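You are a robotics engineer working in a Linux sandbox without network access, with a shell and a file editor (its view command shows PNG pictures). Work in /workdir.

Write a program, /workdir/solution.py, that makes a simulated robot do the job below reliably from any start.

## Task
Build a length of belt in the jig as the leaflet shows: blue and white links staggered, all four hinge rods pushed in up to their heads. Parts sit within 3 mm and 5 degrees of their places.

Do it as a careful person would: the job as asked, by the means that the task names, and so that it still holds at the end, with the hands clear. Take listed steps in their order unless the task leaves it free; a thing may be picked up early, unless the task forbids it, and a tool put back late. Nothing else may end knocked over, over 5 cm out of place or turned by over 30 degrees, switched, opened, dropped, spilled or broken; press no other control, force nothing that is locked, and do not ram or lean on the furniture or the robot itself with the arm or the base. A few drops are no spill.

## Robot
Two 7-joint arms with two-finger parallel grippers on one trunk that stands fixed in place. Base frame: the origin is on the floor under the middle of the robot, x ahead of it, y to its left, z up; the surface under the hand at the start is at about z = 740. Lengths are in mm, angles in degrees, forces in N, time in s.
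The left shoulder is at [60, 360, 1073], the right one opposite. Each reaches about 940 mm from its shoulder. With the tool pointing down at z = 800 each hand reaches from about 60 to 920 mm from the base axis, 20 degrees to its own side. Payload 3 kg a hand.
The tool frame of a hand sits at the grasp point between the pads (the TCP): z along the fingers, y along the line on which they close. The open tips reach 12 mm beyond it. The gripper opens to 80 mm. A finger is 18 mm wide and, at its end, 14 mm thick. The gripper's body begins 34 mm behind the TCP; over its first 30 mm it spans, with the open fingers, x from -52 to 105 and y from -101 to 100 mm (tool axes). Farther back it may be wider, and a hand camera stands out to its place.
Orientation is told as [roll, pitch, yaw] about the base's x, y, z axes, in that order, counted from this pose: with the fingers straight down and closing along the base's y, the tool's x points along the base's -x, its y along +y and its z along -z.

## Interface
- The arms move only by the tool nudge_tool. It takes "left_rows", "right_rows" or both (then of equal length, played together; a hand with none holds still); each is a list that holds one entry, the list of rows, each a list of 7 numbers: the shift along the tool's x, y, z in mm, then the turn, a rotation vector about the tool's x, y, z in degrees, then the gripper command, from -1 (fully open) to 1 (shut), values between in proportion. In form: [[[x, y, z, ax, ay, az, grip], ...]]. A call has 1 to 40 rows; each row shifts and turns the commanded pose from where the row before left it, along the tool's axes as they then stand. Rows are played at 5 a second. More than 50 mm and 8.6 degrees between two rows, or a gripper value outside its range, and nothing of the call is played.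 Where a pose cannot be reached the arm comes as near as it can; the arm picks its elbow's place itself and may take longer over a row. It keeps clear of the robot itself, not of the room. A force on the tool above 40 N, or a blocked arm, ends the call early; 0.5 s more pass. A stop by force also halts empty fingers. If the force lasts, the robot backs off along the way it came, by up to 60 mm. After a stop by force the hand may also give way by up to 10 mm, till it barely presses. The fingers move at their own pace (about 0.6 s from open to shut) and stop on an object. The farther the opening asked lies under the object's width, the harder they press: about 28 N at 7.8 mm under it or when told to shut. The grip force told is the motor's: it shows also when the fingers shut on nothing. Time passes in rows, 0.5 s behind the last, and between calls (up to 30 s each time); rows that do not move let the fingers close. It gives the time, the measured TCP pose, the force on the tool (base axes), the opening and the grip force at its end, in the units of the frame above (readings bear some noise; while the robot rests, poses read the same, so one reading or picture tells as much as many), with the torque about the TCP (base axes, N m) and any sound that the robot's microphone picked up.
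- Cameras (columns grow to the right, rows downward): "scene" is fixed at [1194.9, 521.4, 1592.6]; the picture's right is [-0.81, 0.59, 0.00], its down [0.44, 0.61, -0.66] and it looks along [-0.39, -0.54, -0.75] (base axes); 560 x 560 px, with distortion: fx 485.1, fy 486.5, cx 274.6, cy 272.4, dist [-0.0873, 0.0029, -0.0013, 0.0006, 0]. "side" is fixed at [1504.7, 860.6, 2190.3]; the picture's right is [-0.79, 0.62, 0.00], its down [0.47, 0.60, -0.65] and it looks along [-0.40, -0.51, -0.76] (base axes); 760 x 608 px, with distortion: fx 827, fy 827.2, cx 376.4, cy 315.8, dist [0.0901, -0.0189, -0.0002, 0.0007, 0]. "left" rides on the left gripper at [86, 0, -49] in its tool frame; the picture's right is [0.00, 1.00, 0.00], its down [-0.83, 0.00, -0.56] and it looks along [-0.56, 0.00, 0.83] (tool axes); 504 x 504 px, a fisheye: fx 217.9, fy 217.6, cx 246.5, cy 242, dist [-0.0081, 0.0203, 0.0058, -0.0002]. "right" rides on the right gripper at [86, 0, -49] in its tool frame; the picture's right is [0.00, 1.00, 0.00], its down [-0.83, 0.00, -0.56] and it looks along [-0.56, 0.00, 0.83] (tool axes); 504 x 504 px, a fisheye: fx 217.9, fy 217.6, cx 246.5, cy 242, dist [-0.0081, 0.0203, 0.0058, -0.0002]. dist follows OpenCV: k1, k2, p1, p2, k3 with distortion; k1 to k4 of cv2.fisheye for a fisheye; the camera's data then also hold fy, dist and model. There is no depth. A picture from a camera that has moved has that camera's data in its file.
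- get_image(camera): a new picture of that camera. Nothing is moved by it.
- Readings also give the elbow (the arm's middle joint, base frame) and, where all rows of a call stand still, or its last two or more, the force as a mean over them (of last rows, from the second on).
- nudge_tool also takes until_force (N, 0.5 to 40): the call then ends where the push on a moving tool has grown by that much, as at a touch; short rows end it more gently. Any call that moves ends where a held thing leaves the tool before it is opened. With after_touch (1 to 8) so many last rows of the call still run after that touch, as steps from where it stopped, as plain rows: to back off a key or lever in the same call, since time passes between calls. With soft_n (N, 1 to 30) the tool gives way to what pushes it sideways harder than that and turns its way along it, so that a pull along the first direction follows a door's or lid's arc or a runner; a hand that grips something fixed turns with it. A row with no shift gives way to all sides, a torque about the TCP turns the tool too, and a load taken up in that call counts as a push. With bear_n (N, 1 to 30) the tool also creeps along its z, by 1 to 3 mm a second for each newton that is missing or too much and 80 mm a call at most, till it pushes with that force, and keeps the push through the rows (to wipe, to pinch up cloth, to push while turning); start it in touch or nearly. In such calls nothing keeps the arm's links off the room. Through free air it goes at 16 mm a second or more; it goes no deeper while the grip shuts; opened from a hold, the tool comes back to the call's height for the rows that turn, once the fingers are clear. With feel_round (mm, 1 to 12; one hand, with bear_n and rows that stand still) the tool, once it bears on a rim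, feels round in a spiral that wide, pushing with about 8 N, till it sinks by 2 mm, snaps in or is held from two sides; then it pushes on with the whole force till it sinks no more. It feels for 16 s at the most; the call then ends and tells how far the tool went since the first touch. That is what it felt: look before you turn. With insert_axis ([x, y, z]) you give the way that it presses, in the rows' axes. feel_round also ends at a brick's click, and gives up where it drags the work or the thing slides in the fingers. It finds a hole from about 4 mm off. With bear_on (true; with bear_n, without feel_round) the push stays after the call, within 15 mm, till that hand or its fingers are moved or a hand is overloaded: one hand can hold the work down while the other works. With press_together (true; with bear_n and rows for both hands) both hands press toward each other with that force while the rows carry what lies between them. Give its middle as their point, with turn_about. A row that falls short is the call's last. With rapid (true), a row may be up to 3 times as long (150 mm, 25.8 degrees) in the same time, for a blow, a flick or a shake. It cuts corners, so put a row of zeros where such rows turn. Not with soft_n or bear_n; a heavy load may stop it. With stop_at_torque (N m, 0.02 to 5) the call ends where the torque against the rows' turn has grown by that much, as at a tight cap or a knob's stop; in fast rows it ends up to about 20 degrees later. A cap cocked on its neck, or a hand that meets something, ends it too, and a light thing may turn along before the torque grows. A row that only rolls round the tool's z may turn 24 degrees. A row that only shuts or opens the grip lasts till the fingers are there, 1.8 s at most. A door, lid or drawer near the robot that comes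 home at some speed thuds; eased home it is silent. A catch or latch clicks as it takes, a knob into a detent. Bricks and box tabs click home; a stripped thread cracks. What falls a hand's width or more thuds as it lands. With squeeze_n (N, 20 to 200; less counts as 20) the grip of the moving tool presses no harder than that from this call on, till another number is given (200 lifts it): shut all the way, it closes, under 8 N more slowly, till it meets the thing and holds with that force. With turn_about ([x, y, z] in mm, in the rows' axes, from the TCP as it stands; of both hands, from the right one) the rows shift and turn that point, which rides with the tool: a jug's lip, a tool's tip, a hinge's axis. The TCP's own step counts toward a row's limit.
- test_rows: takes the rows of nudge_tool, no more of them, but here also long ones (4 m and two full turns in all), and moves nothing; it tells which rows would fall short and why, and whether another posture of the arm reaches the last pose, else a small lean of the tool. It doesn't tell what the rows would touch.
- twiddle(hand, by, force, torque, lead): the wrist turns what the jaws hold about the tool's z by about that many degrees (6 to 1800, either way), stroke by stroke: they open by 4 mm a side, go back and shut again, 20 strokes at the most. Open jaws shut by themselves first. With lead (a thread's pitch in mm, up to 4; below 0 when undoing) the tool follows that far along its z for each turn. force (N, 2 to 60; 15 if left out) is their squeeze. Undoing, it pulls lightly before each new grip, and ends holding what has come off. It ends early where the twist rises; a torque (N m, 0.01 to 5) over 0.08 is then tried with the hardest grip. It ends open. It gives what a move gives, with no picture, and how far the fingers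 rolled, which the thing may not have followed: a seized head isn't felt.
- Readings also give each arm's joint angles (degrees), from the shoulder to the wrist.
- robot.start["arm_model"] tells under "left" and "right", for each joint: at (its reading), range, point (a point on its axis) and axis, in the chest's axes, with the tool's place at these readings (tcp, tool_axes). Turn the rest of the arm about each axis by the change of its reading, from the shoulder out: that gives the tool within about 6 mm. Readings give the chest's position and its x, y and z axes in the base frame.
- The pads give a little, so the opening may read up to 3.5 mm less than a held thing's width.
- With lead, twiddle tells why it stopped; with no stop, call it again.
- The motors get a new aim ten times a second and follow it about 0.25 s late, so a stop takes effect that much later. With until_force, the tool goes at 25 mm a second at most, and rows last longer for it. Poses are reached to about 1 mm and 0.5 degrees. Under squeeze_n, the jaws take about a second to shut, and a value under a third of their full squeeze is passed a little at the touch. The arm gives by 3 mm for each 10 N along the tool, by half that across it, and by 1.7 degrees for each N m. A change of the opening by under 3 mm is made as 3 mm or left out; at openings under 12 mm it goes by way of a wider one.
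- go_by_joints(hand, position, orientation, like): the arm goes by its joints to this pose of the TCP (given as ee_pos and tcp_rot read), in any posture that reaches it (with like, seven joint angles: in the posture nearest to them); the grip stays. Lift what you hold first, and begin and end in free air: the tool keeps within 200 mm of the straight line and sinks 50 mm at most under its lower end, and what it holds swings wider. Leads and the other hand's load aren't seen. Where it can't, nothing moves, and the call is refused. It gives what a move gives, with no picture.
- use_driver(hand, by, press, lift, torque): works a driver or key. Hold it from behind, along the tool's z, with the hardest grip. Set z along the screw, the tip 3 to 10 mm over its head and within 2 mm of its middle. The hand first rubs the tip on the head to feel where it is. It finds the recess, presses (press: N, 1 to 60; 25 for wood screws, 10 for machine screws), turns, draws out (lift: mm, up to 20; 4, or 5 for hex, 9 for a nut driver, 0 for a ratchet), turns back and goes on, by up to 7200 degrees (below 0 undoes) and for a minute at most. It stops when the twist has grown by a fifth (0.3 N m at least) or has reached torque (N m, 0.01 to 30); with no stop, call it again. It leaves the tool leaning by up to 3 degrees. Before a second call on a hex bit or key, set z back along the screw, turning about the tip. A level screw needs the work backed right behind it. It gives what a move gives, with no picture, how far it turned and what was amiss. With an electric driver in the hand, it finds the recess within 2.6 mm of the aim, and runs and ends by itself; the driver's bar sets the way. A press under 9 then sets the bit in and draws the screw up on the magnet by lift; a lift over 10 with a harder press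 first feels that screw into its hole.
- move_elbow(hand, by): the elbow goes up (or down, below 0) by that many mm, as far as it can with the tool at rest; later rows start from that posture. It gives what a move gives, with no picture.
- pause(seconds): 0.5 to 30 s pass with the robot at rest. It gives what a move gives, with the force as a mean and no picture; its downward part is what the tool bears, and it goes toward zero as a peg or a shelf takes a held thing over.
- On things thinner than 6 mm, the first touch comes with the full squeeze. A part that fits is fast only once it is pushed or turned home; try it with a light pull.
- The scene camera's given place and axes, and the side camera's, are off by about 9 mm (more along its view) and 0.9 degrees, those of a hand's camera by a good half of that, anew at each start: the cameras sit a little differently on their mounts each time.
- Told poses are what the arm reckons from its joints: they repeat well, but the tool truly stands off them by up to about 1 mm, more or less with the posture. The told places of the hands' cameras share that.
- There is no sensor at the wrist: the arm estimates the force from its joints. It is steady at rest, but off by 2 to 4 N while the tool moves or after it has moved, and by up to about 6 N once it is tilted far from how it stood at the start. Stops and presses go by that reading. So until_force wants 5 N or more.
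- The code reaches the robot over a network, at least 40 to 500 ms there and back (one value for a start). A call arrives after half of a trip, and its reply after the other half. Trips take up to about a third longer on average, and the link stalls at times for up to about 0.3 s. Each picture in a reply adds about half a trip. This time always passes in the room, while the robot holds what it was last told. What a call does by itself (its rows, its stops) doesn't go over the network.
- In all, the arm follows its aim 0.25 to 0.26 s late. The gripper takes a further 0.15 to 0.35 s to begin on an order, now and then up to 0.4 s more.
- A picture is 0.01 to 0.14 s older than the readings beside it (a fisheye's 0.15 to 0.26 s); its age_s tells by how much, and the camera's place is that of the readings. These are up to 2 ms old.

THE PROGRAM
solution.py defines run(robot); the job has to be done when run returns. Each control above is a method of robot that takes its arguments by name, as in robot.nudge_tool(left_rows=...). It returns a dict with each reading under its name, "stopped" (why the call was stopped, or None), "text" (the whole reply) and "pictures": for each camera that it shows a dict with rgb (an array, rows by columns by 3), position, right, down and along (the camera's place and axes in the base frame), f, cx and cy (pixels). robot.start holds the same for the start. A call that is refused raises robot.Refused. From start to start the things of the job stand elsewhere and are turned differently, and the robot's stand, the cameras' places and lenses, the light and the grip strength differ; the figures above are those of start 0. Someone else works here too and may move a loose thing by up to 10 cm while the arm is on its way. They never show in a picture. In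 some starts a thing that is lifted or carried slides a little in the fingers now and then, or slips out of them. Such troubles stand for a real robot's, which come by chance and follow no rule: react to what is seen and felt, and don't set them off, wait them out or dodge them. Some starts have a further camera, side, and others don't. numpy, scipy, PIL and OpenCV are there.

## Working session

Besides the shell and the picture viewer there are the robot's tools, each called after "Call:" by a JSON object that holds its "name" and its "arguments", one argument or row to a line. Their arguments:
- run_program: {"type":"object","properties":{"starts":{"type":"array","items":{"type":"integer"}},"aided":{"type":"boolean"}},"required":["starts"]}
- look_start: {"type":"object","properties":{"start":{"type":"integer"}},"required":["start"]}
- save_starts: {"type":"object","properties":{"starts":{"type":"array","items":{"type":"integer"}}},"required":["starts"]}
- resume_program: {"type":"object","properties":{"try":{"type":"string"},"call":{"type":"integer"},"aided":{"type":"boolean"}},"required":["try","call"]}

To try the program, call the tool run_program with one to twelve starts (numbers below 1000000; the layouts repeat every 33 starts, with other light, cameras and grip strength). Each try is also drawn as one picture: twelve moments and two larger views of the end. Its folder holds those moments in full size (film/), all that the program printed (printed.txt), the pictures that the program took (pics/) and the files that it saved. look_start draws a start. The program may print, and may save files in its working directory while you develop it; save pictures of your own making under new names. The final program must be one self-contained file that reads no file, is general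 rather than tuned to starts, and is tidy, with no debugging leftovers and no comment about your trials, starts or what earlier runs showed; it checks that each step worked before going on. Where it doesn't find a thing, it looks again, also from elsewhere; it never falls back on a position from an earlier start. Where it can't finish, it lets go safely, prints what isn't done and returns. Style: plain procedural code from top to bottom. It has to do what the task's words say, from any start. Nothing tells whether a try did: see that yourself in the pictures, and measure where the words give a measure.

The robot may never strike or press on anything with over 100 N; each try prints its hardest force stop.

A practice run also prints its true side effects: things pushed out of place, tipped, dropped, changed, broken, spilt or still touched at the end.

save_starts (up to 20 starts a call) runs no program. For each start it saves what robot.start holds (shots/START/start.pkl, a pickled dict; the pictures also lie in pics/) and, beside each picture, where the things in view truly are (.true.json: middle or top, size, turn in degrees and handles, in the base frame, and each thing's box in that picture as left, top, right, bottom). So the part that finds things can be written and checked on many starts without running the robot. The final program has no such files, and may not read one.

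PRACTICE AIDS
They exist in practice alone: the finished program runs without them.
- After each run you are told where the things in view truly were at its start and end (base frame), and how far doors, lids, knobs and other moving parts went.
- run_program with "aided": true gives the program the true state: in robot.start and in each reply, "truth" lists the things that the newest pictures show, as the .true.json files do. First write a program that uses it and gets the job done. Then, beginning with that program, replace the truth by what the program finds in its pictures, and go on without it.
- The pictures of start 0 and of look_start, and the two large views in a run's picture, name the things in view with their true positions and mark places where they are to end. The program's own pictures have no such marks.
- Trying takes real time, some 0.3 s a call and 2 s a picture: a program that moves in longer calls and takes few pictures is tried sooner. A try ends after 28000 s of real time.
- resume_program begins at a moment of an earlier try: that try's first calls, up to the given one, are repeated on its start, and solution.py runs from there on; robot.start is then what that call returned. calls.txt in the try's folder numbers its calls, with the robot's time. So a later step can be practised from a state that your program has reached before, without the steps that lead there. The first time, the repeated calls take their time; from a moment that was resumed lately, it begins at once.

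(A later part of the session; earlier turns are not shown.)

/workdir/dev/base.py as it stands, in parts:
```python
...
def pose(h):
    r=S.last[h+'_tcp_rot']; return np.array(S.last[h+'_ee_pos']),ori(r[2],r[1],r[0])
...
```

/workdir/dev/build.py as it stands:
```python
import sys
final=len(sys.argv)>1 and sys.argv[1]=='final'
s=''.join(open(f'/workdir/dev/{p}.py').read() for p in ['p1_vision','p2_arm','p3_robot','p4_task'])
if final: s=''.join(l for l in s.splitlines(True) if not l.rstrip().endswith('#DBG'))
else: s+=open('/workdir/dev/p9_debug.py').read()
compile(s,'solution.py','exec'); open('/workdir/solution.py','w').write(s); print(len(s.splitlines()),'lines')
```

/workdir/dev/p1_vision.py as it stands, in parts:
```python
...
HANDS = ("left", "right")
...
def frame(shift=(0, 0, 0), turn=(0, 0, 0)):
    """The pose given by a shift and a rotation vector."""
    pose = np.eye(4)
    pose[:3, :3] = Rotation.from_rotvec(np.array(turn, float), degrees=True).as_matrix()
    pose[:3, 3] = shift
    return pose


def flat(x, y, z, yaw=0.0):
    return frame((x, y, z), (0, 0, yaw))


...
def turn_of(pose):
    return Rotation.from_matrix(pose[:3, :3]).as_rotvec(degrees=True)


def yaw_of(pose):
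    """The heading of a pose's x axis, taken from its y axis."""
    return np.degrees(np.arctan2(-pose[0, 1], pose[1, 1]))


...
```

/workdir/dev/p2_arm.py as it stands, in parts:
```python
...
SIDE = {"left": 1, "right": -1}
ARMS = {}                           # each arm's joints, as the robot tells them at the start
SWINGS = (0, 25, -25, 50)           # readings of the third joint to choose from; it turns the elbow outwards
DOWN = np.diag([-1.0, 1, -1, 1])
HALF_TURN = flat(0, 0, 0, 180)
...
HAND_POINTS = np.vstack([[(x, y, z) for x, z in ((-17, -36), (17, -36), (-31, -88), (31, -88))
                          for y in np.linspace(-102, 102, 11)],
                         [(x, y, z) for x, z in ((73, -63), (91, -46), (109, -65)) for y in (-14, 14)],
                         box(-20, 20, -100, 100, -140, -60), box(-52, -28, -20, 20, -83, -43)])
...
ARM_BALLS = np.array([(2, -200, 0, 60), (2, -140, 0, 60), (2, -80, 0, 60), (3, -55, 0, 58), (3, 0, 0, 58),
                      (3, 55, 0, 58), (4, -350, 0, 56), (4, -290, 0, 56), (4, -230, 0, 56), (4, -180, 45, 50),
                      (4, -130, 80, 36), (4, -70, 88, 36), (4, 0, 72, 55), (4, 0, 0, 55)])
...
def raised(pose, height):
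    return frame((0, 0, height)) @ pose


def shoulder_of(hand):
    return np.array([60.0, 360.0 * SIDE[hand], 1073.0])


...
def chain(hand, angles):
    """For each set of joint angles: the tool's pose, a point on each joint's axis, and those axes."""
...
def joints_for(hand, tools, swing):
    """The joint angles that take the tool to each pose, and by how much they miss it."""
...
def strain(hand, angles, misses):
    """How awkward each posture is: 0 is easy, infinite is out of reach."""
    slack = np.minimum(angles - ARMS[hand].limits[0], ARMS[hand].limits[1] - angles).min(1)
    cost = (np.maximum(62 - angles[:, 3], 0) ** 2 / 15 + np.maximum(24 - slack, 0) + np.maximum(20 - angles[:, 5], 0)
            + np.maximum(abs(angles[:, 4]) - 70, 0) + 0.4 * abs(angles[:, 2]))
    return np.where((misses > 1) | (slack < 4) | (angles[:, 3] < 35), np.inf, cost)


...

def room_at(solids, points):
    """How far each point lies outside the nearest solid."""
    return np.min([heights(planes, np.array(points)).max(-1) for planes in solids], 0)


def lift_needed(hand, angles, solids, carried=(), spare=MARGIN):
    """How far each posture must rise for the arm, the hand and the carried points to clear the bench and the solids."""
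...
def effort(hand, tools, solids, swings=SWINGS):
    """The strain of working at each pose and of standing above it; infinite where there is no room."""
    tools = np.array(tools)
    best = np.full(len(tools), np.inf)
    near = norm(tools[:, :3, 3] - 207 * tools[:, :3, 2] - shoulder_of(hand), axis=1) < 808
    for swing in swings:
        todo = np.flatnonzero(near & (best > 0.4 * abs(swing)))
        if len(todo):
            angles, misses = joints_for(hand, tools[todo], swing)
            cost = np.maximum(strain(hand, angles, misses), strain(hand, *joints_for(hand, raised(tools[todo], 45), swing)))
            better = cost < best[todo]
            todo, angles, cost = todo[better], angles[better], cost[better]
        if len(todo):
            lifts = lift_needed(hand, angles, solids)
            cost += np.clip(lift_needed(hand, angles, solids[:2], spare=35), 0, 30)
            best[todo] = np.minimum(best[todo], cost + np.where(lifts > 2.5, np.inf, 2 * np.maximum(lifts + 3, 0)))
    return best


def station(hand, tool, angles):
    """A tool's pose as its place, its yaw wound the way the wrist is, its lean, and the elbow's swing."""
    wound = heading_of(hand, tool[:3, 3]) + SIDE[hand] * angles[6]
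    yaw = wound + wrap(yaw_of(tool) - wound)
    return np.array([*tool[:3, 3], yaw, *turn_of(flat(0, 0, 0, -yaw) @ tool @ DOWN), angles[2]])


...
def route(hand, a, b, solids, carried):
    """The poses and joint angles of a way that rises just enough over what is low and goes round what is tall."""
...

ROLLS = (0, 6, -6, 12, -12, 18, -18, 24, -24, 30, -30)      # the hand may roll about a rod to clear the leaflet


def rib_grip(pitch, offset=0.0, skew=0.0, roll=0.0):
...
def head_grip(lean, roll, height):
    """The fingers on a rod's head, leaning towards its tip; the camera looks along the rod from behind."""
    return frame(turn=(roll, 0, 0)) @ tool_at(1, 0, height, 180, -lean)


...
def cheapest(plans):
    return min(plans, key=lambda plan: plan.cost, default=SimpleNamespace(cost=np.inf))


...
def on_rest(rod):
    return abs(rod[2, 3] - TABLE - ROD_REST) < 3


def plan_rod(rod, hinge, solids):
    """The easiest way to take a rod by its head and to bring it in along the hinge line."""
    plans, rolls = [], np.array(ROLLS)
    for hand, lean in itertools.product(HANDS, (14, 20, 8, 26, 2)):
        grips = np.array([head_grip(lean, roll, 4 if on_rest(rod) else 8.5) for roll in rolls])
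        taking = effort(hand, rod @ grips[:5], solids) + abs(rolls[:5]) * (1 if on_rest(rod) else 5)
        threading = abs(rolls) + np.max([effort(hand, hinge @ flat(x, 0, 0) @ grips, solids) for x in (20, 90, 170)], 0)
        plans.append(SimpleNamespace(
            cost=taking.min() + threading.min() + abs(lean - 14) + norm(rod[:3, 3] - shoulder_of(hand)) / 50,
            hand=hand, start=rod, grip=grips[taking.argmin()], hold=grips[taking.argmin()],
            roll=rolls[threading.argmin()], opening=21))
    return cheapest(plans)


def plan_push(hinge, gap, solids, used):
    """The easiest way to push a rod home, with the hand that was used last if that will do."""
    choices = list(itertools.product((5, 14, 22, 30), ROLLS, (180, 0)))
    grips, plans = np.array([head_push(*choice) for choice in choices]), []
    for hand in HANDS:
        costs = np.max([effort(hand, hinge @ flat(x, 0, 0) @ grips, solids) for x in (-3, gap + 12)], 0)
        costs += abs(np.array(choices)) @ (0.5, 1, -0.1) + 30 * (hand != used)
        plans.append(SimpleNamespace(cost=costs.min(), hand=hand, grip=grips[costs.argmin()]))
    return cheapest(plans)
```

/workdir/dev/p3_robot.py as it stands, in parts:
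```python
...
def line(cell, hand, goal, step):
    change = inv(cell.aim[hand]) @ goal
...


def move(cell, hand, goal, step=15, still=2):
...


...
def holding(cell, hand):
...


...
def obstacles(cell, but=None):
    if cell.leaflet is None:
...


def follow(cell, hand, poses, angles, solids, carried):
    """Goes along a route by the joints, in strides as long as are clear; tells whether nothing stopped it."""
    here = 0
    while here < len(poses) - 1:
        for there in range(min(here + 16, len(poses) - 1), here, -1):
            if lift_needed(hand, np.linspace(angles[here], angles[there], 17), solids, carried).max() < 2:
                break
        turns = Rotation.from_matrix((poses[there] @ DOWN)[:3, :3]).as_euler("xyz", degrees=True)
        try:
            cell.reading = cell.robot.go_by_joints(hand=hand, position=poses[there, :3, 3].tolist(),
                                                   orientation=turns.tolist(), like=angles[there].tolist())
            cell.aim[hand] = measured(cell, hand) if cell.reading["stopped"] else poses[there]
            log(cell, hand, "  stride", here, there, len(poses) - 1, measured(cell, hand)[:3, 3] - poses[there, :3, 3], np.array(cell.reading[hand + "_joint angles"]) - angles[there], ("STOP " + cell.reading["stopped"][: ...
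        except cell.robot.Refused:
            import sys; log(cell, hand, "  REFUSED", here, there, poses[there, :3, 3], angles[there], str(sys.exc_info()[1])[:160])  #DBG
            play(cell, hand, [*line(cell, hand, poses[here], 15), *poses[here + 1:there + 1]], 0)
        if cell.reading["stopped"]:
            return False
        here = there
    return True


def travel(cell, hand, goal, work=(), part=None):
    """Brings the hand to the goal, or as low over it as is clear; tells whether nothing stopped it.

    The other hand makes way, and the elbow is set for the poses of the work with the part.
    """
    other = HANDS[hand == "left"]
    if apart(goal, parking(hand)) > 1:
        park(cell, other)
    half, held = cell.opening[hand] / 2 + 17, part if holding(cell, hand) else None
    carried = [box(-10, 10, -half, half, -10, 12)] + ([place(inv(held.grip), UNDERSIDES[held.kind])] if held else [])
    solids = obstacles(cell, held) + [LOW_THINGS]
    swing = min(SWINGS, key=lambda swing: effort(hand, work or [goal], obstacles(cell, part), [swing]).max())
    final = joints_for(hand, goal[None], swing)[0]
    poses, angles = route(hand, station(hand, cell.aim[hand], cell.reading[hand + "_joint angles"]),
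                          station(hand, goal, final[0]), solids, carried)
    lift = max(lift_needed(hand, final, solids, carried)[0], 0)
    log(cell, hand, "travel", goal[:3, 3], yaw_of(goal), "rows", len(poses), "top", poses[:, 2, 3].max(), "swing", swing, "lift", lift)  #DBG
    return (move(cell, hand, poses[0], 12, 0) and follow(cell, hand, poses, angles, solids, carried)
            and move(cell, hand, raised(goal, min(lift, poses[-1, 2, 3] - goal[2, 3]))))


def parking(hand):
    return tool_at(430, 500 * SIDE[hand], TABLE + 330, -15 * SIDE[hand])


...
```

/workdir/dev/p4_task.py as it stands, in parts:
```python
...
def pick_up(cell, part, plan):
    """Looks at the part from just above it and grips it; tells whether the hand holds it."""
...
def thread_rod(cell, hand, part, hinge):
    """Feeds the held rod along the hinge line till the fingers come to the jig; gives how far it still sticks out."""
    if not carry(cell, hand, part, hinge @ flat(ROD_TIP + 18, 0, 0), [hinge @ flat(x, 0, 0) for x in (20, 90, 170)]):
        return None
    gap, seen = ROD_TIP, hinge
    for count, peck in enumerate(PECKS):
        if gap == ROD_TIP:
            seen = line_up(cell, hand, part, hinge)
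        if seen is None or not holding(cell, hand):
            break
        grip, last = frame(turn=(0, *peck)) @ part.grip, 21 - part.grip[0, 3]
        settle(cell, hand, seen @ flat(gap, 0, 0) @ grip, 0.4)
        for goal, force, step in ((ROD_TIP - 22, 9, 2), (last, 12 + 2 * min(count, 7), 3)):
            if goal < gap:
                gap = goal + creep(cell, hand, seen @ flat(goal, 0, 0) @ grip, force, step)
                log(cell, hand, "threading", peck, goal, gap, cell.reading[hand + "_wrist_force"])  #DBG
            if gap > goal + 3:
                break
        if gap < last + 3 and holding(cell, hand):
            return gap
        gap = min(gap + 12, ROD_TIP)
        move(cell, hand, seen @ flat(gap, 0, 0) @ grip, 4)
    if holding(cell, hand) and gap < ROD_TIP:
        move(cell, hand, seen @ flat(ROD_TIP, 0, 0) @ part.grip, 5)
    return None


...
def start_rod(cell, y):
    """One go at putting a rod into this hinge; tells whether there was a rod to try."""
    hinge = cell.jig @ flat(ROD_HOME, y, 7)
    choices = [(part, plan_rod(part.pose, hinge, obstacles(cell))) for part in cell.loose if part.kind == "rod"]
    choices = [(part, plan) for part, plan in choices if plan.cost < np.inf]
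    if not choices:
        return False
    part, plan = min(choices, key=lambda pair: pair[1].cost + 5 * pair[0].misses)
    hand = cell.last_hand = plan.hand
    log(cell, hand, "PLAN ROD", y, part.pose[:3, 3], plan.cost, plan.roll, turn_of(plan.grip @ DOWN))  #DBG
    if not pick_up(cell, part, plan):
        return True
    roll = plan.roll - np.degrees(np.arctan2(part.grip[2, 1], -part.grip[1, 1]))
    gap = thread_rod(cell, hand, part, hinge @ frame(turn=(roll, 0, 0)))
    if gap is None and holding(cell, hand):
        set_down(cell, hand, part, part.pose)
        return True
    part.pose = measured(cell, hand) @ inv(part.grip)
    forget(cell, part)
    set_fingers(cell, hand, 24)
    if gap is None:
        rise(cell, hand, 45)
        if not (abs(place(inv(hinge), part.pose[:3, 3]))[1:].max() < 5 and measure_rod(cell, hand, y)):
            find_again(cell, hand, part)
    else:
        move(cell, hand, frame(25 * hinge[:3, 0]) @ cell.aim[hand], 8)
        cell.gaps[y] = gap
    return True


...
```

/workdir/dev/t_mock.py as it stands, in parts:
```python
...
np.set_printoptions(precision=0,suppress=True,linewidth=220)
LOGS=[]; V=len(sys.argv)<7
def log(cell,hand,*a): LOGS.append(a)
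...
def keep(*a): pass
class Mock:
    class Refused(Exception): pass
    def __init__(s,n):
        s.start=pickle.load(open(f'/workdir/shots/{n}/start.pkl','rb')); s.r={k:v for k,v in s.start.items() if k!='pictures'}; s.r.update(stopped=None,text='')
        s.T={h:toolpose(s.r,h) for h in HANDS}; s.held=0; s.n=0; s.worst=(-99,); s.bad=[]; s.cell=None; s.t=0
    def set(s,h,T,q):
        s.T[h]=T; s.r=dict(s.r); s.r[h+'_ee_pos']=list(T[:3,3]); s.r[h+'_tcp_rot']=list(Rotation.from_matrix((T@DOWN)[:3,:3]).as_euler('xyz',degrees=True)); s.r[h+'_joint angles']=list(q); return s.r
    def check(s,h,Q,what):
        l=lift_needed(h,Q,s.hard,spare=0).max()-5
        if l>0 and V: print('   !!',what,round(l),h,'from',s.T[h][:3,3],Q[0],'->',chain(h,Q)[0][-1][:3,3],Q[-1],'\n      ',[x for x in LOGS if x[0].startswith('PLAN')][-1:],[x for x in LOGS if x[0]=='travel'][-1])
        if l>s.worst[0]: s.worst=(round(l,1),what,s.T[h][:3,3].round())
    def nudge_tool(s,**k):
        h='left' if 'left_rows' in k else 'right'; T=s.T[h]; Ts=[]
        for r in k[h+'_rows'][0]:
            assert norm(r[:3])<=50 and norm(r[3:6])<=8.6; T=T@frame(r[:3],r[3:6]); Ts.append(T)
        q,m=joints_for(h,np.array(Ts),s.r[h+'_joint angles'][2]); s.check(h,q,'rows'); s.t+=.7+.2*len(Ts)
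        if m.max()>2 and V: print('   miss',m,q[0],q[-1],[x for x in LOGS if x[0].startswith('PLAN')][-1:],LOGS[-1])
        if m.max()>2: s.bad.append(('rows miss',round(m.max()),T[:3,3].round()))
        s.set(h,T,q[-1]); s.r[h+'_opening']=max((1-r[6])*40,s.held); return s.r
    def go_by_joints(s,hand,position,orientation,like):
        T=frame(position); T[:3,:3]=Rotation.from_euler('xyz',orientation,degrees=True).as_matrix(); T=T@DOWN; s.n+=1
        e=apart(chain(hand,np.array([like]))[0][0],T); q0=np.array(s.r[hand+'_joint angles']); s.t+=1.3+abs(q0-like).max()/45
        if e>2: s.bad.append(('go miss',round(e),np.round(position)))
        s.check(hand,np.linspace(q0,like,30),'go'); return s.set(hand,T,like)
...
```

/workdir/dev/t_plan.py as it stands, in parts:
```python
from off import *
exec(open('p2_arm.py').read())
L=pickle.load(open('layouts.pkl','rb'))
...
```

```bash
cd /workdir/dev; python3 - <<'E'
s=open('p2_arm.py').read()
old=s[s.index("def plan_rod("):s.index("def plan_push(")]
new='''def effort_along(hand, hinge, gaps, grips, solids):
    """For each grip, the effort of taking a rod's head along the hinge line with one swing of the elbow."""
    tools = np.concatenate([hinge @ flat(gap, 0, 0) @ grips for gap in gaps])
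    return np.min([effort(hand, tools, solids, [swing]).reshape(len(gaps), -1).max(0) for swing in SWINGS], 0)


def plan_rod(rods, hinge, solids):
    """The easiest way to take one of the rods by its head and to bring it in along the hinge line."""
    plans, rolls = [], np.array(ROLLS)
    for hand, lean in itertools.product(HANDS, (14, 20, 8, 26, 2, -6)):
        grips = np.array([head_grip(lean, roll, 4) for roll in rolls])
        threading = effort_along(hand, hinge, THREADING, grips, solids) + abs(rolls) + abs(lean - 14)
        for rod in rods if threading.min() < np.inf else []:
            height, tilting = (4, 1) if on_rest(rod.pose) else (8.5, 5)
            grips = np.array([head_grip(lean, roll, height) for roll in rolls[:5]])
            taking = effort(hand, rod.pose @ grips, solids) + tilting * abs(rolls[:5])
            plans.append(SimpleNamespace(
                cost=taking.min() + threading.min() + 5 * rod.misses + norm(rod.pose[:3, 3] - shoulder_of(hand)) / 50,
                hand=hand, part=rod, start=rod.pose, grip=grips[taking.argmin()], hold=grips[taking.argmin()],
                end=hinge @ frame(turn=(rolls[threading.argmin()] - rolls[taking.argmin()], 0, 0)), opening=21))
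    return cheapest(plans)


'''
s=s.replace(old,new)
s=s.replace("""        costs = np.max([effort(hand, hinge @ flat(x, 0, 0) @ grips, solids) for x in (-3, gap + 12)], 0)
""","""        costs = effort_along(hand, hinge, (-3, gap + 12), grips, solids)
""")
s=s.replace("# the hand may roll about a rod to clear the leaflet\n","# the hand may roll about a rod to clear the leaflet\nTHREADING = (20, 95, 170)                                   # how far a rod sticks out on its way in\n")
open('p2_arm.py','w').write(s)
s=open('p4_task.py').read()
old=s[s.index("    choices = [(part, plan_rod"):s.index("    if gap is None and holding(cell, hand):")]
new='''    plan = plan_rod([part for part in cell.loose if part.kind == "rod"], hinge, obstacles(cell))
    if plan.cost == np.inf:
        return False
    hand, part, cell.last_hand = plan.hand, plan.part, plan.hand
    log(cell, hand, "PLAN ROD", y, part.pose[:3, 3], plan.cost, "roll", turn_of(inv(hinge) @ plan.end)[0], turn_of(HALF_TURN @ plan.grip @ DOWN))  #DBG
    if not pick_up(cell, part, plan):
        return True
    gap = thread_rod(cell, hand, part, plan.end)
'''
s=s.replace(old,new).replace("for x in (20, 90, 170)]","for x in THREADING]")
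open('p4_task.py','w').write(s)
s=open('t_mock.py').read()
s=s.replace("        l=lift_needed(h,Q,s.hard,spare=0).max()-5\n","""        tools,joints,axes=chain(h,Q); j,al,ac,rad=ARM_BALLS.T; axes[:,::2]*=-SIDE[h]
        P=np.hstack([joints[:,j]+al[:,None]*axes[:,j]+ac[:,None]*axes[:,j+1],HAND_POINTS@tools[:,:3,:3].transpose(0,2,1)+tools[:,None,:3,3]])
        D=np.r_[rad,np.zeros(len(HAND_POINTS))]-room_at(s.hard,P); l=D.max()+2; what=what+str(D.max(0).argmax())
""")
open('t_mock.py','w').write(s)
E
export OMP_NUM_THREADS=1; (python3 t_mock.py 7 16 15 3 9 > /tmp/a.txt 2>&1 &  python3 t_mock.py 10 19 30 27 > /tmp/b.txt 2>&1; wait); cat /tmp/a.txt /tmp/b.txt | sed -e 's/np.float64//g' -e 's/array//g' | cut -c1-420
```

```text
   !! go14 1 left from [448. 237. 851.] [ 18.   3.   0. 155.  -0.  22. -49.] -> [425. 244. 851.] [ 18.   0.   0. 159.  -0.  21. -47.] 
       [('PLAN', 6, 'white', ([380., 259., 740.]), 'cost', (76.64742700965954), ([  0.,   0., -20.]), (0.0), 'to', ([555., 178., 740.]))] ('travel', ([380., 259., 813.]), (-61.0), 'rows', 18, 'top', (851.1202677233074), 'swing', 0, 'lift', 0)
   !! go36 1 left from [425. 244. 851.] [ 18.   0.   0. 159.  -0.  21. -47.] -> [402. 252. 837.] [ 18.   0.   0. 163.  -0.  17. -45.] 
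       [('PLAN', 6, 'white', ([380., 259., 740.]), 'cost', (76.64742700965954), ([  0.,   0., -20.]), (0.0), 'to', ([555., 178., 740.]))] ('travel', ([380., 259., 813.]), (-61.0), 'rows', 18, 'top', (851.1202677233074), 'swing', 0, 'lift', 0)
7 travels 53 strides 85 sim 588 worst ((1.1), 'go14', ([448., 237., 851.])) maxrows 29 bad [] 23s
16 travels 59 strides 94 sim 621 worst ((-7.0), 'rows73', ([875., -55., 790.])) maxrows 43 bad [] 14s
   !! go24 2 left from [767. 242. 834.] [ 10.  46.   0.  85.   0.  49. -71.] -> [755. 222. 838.] [ 11.  44.   0.  88.   0.  48. -70.] 
       [('PLAN', 6, 'white', ([826., 306., 740.]), 'cost', (16.76075943182523), ([0., 0., 0.]), (0.0), 'to', ([644.,  28., 770.]))] ('travel', ([644.,  28., 834.]), (-90.45968981730817), 'rows', 17, 'top', (843.1788974406519), 'swing', 0, 'lift', 0)
   !! rows25 1 right from [ 660. -239.  781.] [  16.   36.    0.  118.   62.   10. -136.] -> [ 661. -125.  781.] [  26.   40.    0.  114.   50.    6. -115.] 
       [('PLAN ROD', 76, ([ 408., -414.,  759.]), (51.1141212286539), 'roll', (18.000000000000004), ([ -0., -14.,  -0.]))] ('travel', ([ 659., -279.,  781.]), (89.54031018269181), 'rows', 13, 'top', (792.7945483770886), 'swing', 0, 'lift', (10.82352032782262))
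   !! rows25 0 right from [ 661. -125.  781.] [  25.   40.    0.  114.   51.    7. -116.] -> [ 660. -150.  781.] [  24.   39.    0.  115.   54.    7. -121.] 
       [('PLAN ROD', 76, ([ 408., -414.,  759.]), (51.1141212286539), 'roll', (18.000000000000004), ([ -0., -14.,  -0.]))] ('travel', ([ 659., -279.,  781.]), (89.54031018269181), 'rows', 13, 'top', (792.7945483770886), 'swing', 0, 'lift', (10.82352032782262))
15 travels 48 strides 74 sim 537 worst ((1.8), 'go24', ([767., 242., 834.])) maxrows 30 bad [] 14s
3 travels 49 strides 70 sim 553 worst ((-2.4), 'rows24', ([532., -33., 790.])) maxrows 27 bad [] 16s
9 travels 49 strides 71 sim 550 worst ((-19.1), 'rows35', ([822., -31., 770.])) maxrows 29 bad [] 15s
10 travels 46 strides 70 sim 529 worst ((-1.3), 'go14', ([ 715., -255.,  832.])) maxrows 30 bad [] 11s
   !! go14 0 right from [ 824. -462.  801.] [ -8.  62.   0.  62.  -0.  57. -53.] -> [ 759. -120.  835.] [ 19.  51.   0.  77.  -0.  53. -71.] 
       [('PLAN', 5, 'white', ([ 824., -462.,  740.]), 'cost', (17.140472750030796), ([0., 0., 0.]), (0.0), 'to', ([ 759., -120.,  770.]))] ('travel', ([ 759., -120.,  834.]), (89.97070667884893), 'rows', 16, 'top', (835.2000072063879), 'swing', 0, 'lift', 0)
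19 travels 52 strides 77 sim 583 worst ((0.1), 'go14', ([ 824., -462.,  801.])) maxrows 33 bad [] 15s
30 travels 48 strides 68 sim 543 worst ((-4.7), 'go35', ([701., -11., 871.])) maxrows 27 bad [] 13s
27 travels 46 strides 68 sim 540 worst ((-3.6), 'rows73', ([877.,  54., 774.])) maxrows 32 bad [] 11s
```

```bash
cd /workdir/dev; python3 - <<'E'
s=open('p2_arm.py').read()
s=s.replace("THREADING = (20, 95, 170)          ","THREADING = (20, 55, 95, 130, 170) ")
s=s.replace("lift_needed(hand, angles, solids[:2], spare=35)","lift_needed(hand, angles, widened(solids[:2], 10), spare=25)")
s=s.replace('''def room_at(''','''def widened(solids, by):
    """The solids with a wider berth round the leaflet, which is the second of them."""
    return [planes - (0, 0, 0, by * (k == 1)) for k, planes in enumerate(solids)]


def room_at(''')
open('p2_arm.py','w').write(s)
s=open('p3_robot.py').read()
old=s[s.index("    final = joints_for(hand, goal[None], swing)[0]"):s.index("def parking(")]
new='''    ends = np.array([cell.reading[hand + "_joint angles"], joints_for(hand, goal[None], swing)[0][0]])
    lift = max(lift_needed(hand, ends, solids, carried)[1], 0)
    for berth in (16, 8, 0):
        if lift_needed(hand, ends, widened(solids, berth), carried).max() < 50:
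            break
    solids = widened(solids, berth)
    poses, angles = route(hand, station(hand, cell.aim[hand], ends[0]), station(hand, goal, ends[1]), solids, carried)
    log(cell, hand, "travel", goal[:3, 3], yaw_of(goal), "rows", len(poses), "top", poses[:, 2, 3].max(), "swing", swing, "lift", lift, "berth", berth)  #DBG
    return (move(cell, hand, poses[0], 12, 0) and follow(cell, hand, poses, angles, solids, carried)
            and move(cell, hand, raised(goal, min(lift, poses[-1, 2, 3] - goal[2, 3]))))


'''
s=s.replace(old,new)
s=s.replace('''        for there in range(min(here + 16, len(poses) - 1), here, -1):
            if lift_needed(hand, np.linspace(angles[here], angles[there], 17), solids, carried).max() < 2:''','''        for there in range(min(here + 16, len(poses) - 1), here, -1):
            if lift_needed(hand, np.linspace(angles[here], angles[there], 3 * (there - here)), solids, carried).max() < 2:''')
s=s.replace("lift_needed(hand, ends, solids, carried)[1]","lift_needed(hand, ends, solids, carried)[1]").replace("if lift_needed(hand, ends, widened(solids, berth), carried).max() < 50:","if lift_needed(hand, ends, widened(solids, berth)[:2], carried).max() < 50:")
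open('p3_robot.py','w').write(s)
E
sed -i 's/V=len(sys.argv)<7/V=True/' t_mock.py
export OMP_NUM_THREADS=1; (timeout 570 python3 t_mock.py $(seq 0 2 32) > /tmp/a.txt 2>&1 &  timeout 570 python3 t_mock.py $(seq 1 2 32) > /tmp/b.txt 2>&1; wait); cat /tmp/a.txt /tmp/b.txt | sed -e 's/np.float64//g' -e 's/array//g' -e 's/travels/tr/; s/strides/st/; s/maxrows/mr/' | cut -c1-320
```

```text
0 tr 63 st 98 sim 658 worst ((-10.3), 'rows35', ([ 796., -143.,  770.])) mr 33 bad [] 21s
2 tr 51 st 79 sim 566 worst ((-2.1), 'rows25', ([ 537., -255.,  769.])) mr 35 bad [] 18s
4 tr 50 st 74 sim 546 worst ((-22.8), 'rows17', ([499., -69., 768.])) mr 33 bad [] 13s
6 tr 48 st 74 sim 536 worst ((-14.6), 'rows25', ([715., -76., 781.])) mr 30 bad [] 12s
8 tr 57 st 89 sim 596 worst ((-10.5), 'rows25', ([ 555., -154.,  770.])) mr 32 bad [] 12s
10 tr 46 st 73 sim 534 worst ((-6.2), 'rows25', ([ 711., -238.,  793.])) mr 31 bad [] 11s
12 tr 50 st 75 sim 543 worst ((-19.3), 'rows60', ([782., -37., 769.])) mr 37 bad [] 15s
14 tr 48 st 71 sim 535 worst ((-22.8), 'rows21', ([735., 186., 787.])) mr 34 bad [] 12s
16 tr 59 st 95 sim 623 worst ((-7.0), 'rows73', ([875., -55., 790.])) mr 43 bad [] 15s
18 tr 51 st 81 sim 569 worst ((-5.9), 'rows25', ([ 514., -123.,  787.])) mr 30 bad [] 17s
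20 tr 48 st 70 sim 543 worst ((-15.4), 'rows14', ([783.,  80., 768.])) mr 29 bad [] 17s
22 tr 48 st 68 sim 535 worst ((-22.8), 'rows33', ([470.,  21., 787.])) mr 30 bad [] 18s
24 tr 59 st 86 sim 605 worst ((-17.2), 'rows35', ([ 528., -271.,  769.])) mr 29 bad [] 15s
26 tr 49 st 71 sim 548 worst ((-22.8), 'rows25', ([720., 170., 768.])) mr 27 bad [] 13s
28 tr 46 st 67 sim 533 worst ((-21.8), 'go24', ([ 761., -380.,  801.])) mr 27 bad [] 11s
30 tr 48 st 70 sim 546 worst ((-6.8), 'rows24', ([ 767., -229.,  780.])) mr 27 bad [] 13s
32 tr 58 st 86 sim 601 worst ((-22.8), 'rows35', ([386.,  65., 768.])) mr 37 bad [] 14s
1 tr 46 st 68 sim 531 worst ((-8.6), 'rows61', ([ 701., -135.,  782.])) mr 27 bad [] 18s
3 tr 49 st 71 sim 558 worst ((-8.4), 'rows25', ([532., -33., 789.])) mr 27 bad [] 17s
5 tr 48 st 73 sim 536 worst ((-11.0), 'rows24', ([773., 191., 787.])) mr 33 bad [] 13s
   !! rows12 13 right from [ 461. -341.  846.] [-22.   7.  25. 158.  23.  12. -79.] -> [ 461. -341.  788.] [-24.  17.  25. 157.  12.   4. -73.] 
       [('PLAN', 4, 'blue', ([ 461., -341.,  740.]), 'cost', (51.42415344243119), ([ 0., -9.,  0.]), (0.0), 'to', ([646., -44., 770.]))] ('travel', ([ 461., -341.,  814.]), (60.00000000000001), 'rows', 14, 'top', (1070.0), 'swing', 25, 'lift', (31.809643123202346), 'berth', 8)
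   !! rows12 6 right from [ 461. -341.  788.] [-25.  17.  25. 157.  10.   3. -71.] -> [ 461. -341.  769.] [-34.  23.  25. 154. -32.   2. -39.] 
       [('PLAN', 4, 'blue', ([ 461., -341.,  740.]), 'cost', (51.42415344243119), ([ 0., -9.,  0.]), (0.0), 'to', ([646., -44., 770.]))] ('travel', ([ 461., -341.,  814.]), (60.00000000000001), 'rows', 14, 'top', (1070.0), 'swing', 25, 'lift', (31.809643123202346), 'berth', 8)
   !! rows12 13 right from [ 461. -341.  769.] [-26.  19.  25. 156.   4.   2. -67.] -> [ 461. -341.  872.] [-21.  -2.  25. 158.  25.  21. -79.] 
       [('PLAN', 4, 'blue', ([ 461., -341.,  740.]), 'cost', (51.42415344243119), ([ 0., -9.,  0.]), (0.0), 'to', ([646., -44., 770.]))] ('travel', ([646., -44., 835.]), (89.56671903197592), 'rows', 22, 'top', (874.5355201916539), 'swing', 0, 'lift', 0, 'berth', 16)
7 tr 55 st 92 sim 614 worst ((13.0), 'rows12', ([ 461., -341.,  769.])) mr 35 bad [] 25s
9 tr 49 st 71 sim 550 worst ((-19.1), 'rows35', ([822., -31., 770.])) mr 29 bad [] 15s
11 tr 46 st 68 sim 521 worst ((-22.8), 'rows27', ([696., 134., 787.])) mr 34 bad [] 14s
13 tr 48 st 72 sim 535 worst ((-22.8), 'rows26', ([586., 167., 787.])) mr 27 bad [] 11s
   !! rows25 1 right from [ 660. -239.  781.] [  16.   36.    0.  118.   62.   10. -136.] -> [ 661. -125.  781.] [  26.   40.    0.  114.   50.    6. -115.] 
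       [('PLAN ROD', 76, ([ 408., -414.,  759.]), (73.67541976768757), 'roll', (18.000000000000004), ([ -0., -14.,  -0.]))] ('travel', ([ 659., -279.,  781.]), (89.54031018269181), 'rows', 13, 'top', (792.7945483770886), 'swing', 0, 'lift', (10.82352032782262), 'berth', 16)
   !! rows25 0 right from [ 661. -125.  781.] [  25.   40.    0.  114.   51.    7. -116.] -> [ 660. -150.  781.] [  24.   39.    0.  115.   54.    7. -121.] 
       [('PLAN ROD', 76, ([ 408., -414.,  759.]), (73.67541976768757), 'roll', (18.000000000000004), ([ -0., -14.,  -0.]))] ('travel', ([ 659., -279.,  781.]), (89.54031018269181), 'rows', 13, 'top', (792.7945483770886), 'swing', 0, 'lift', (10.82352032782262), 'berth', 16)
15 tr 48 st 77 sim 542 worst ((0.9), 'rows25', ([ 660., -239.,  781.])) mr 30 bad [] 14s
17 tr 51 st 75 sim 575 worst ((-7.8), 'rows63', ([ 820., -330.,  770.])) mr 31 bad [] 17s
19 tr 52 st 77 sim 584 worst ((-10.4), 'rows25', ([ 778., -310.,  781.])) mr 33 bad [] 16s
21 tr 48 st 72 sim 534 worst ((-22.8), 'rows25', ([447., 141., 787.])) mr 36 bad [] 12s
23 tr 51 st 76 sim 566 worst ((-14.5), 'rows25', ([588., -24., 781.])) mr 32 bad [] 15s
25 tr 51 st 73 sim 569 worst ((-13.9), 'rows27', ([794., 134., 782.])) mr 32 bad [] 20s
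27 tr 46 st 68 sim 541 worst ((-3.6), 'rows73', ([877.,  54., 774.])) mr 32 bad [] 11s
29 tr 48 st 72 sim 544 worst ((-22.4), 'rows73', ([425., 211., 769.])) mr 39 bad [] 14s
31 tr 49 st 70 sim 548 worst ((-10.2), 'rows61', ([ 885., -231.,  770.])) mr 31 bad [] 14s
```

```bash
cd /workdir/dev; python3 - <<'E'
s=open('p2_arm.py').read()
s=s.replace("""    cost = (np.maximum(62 - angles[:, 3], 0) ** 2 / 15 + np.maximum(24 - slack, 0) + np.maximum(20 - angles[:, 5], 0)
            + np.maximum(abs(angles[:, 4]) - 70, 0) + 0.4 * abs(angles[:, 2]))""","""    cost = (np.maximum(62 - angles[:, 3], 0) ** 2 / 15 + np.maximum(24 - slack, 0) + 0.4 * abs(angles[:, 2])
            + np.maximum(22 - angles[:, 5], 0) ** 2 / 9 + np.maximum(abs(angles[:, 4]) - 70, 0))""")
open('p2_arm.py','w').write(s)
s=open('t_mock.py').read()
s=s.replace("q,m=joints_for(h,np.array(Ts),s.r[h+'_joint angles'][2]);","q,m=rows_ik(h,Ts,s.r[h+'_joint angles']);")
s=s.replace("class Mock:","""def rows_ik(h,Ts,q):
    q=np.array(q,float); Q=[]; M=[]
    for T in Ts:
        for it in range(12):
            now,P,A=chain(h,q[None]); e=np.r_[T[:3,3]-now[0,:3,3],300*Rotation.from_matrix(T[:3,:3]@now[0,:3,:3].T).as_rotvec()]
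            if norm(e)<.2: break
            J=np.hstack([np.cross(A[0],now[0,:3,3]-P[0]),300*A[0]]).T
            q=np.clip(q+np.degrees(J.T@np.linalg.solve(J@J.T+30*np.eye(6),e)),*ARMS[h].limits)
        Q.append(q.copy()); M.append(norm(e))
    return np.array(Q),np.array(M)
class Mock:""")
open('t_mock.py','w').write(s)
E
export OMP_NUM_THREADS=1; (timeout 570 python3 t_mock.py $(seq 0 2 32) > /tmp/a.txt 2>&1 &  timeout 570 python3 t_mock.py $(seq 1 2 32) > /tmp/b.txt 2>&1; wait); cat /tmp/a.txt /tmp/b.txt | sed -e 's/np.float64//g' -e 's/array//g' -e 's/travels/tr/; s/strides/st/; s/maxrows/mr/' | cut -c1-320 | grep -v -E "worst \(\(-[12][0-9].*bad \[\]"
```

```text
2 tr 51 st 81 sim 571 worst ((-2.1), 'rows25', ([ 537., -255.,  769.])) mr 35 bad [] 18s
10 tr 46 st 74 sim 537 worst ((-3.6), 'rows25', ([ 711., -238.,  793.])) mr 32 bad [] 11s
16 tr 59 st 94 sim 623 worst ((-7.0), 'rows73', ([875., -55., 790.])) mr 43 bad [] 15s
18 tr 51 st 81 sim 569 worst ((-5.9), 'rows25', ([ 514., -123.,  768.])) mr 30 bad [] 16s
30 tr 48 st 70 sim 546 worst ((-5.6), 'rows25', ([ 767., -269.,  800.])) mr 27 bad [] 13s
1 tr 46 st 68 sim 531 worst ((-8.6), 'rows61', ([ 701., -135.,  782.])) mr 27 bad [] 18s
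3 tr 49 st 71 sim 558 worst ((-8.4), 'rows25', ([532., -33., 789.])) mr 27 bad [] 17s
7 tr 55 st 92 sim 614 worst ((-6.6), 'rows46', ([ 461., -341.,  768.])) mr 35 bad [] 24s
   !! rows25 1 right from [ 660. -239.  781.] [  38.   40.  -23.  116.   80.   21. -144.] -> [ 661. -125.  781.] [  47.   43.  -22.  111.   74.   18. -128.] 
       [('PLAN ROD', 76, ([ 408., -414.,  759.]), (79.8147145788476), 'roll', (18.000000000000004), ([ -0., -14.,  -0.]))] ('travel', ([ 659., -279.,  781.]), (89.54031018269181), 'rows', 13, 'top', (792.7946300297978), 'swing', -25, 'lift', (10.823601061198588), 'berth', 16)
   !! rows25 0 right from [ 661. -125.  781.] [  46.   43.  -22.  111.   75.   18. -130.] -> [ 660. -150.  781.] [  45.   42.  -22.  112.   76.   18. -132.] 
       [('PLAN ROD', 76, ([ 408., -414.,  759.]), (79.8147145788476), 'roll', (18.000000000000004), ([ -0., -14.,  -0.]))] ('travel', ([ 659., -279.,  781.]), (89.54031018269181), 'rows', 13, 'top', (792.7946300297978), 'swing', -25, 'lift', (10.823601061198588), 'berth', 16)
15 tr 48 st 80 sim 546 worst ((0.9), 'rows25', ([ 660., -239.,  781.])) mr 30 bad [] 14s
17 tr 51 st 75 sim 575 worst ((-7.7), 'rows63', ([ 820., -330.,  807.])) mr 31 bad [] 17s
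27 tr 46 st 67 sim 536 worst ((-3.6), 'rows73', ([877.,  54., 774.])) mr 32 bad [] 11s
```

```bash
cd /workdir/dev; python3 build.py
```

```text
1517 lines
```

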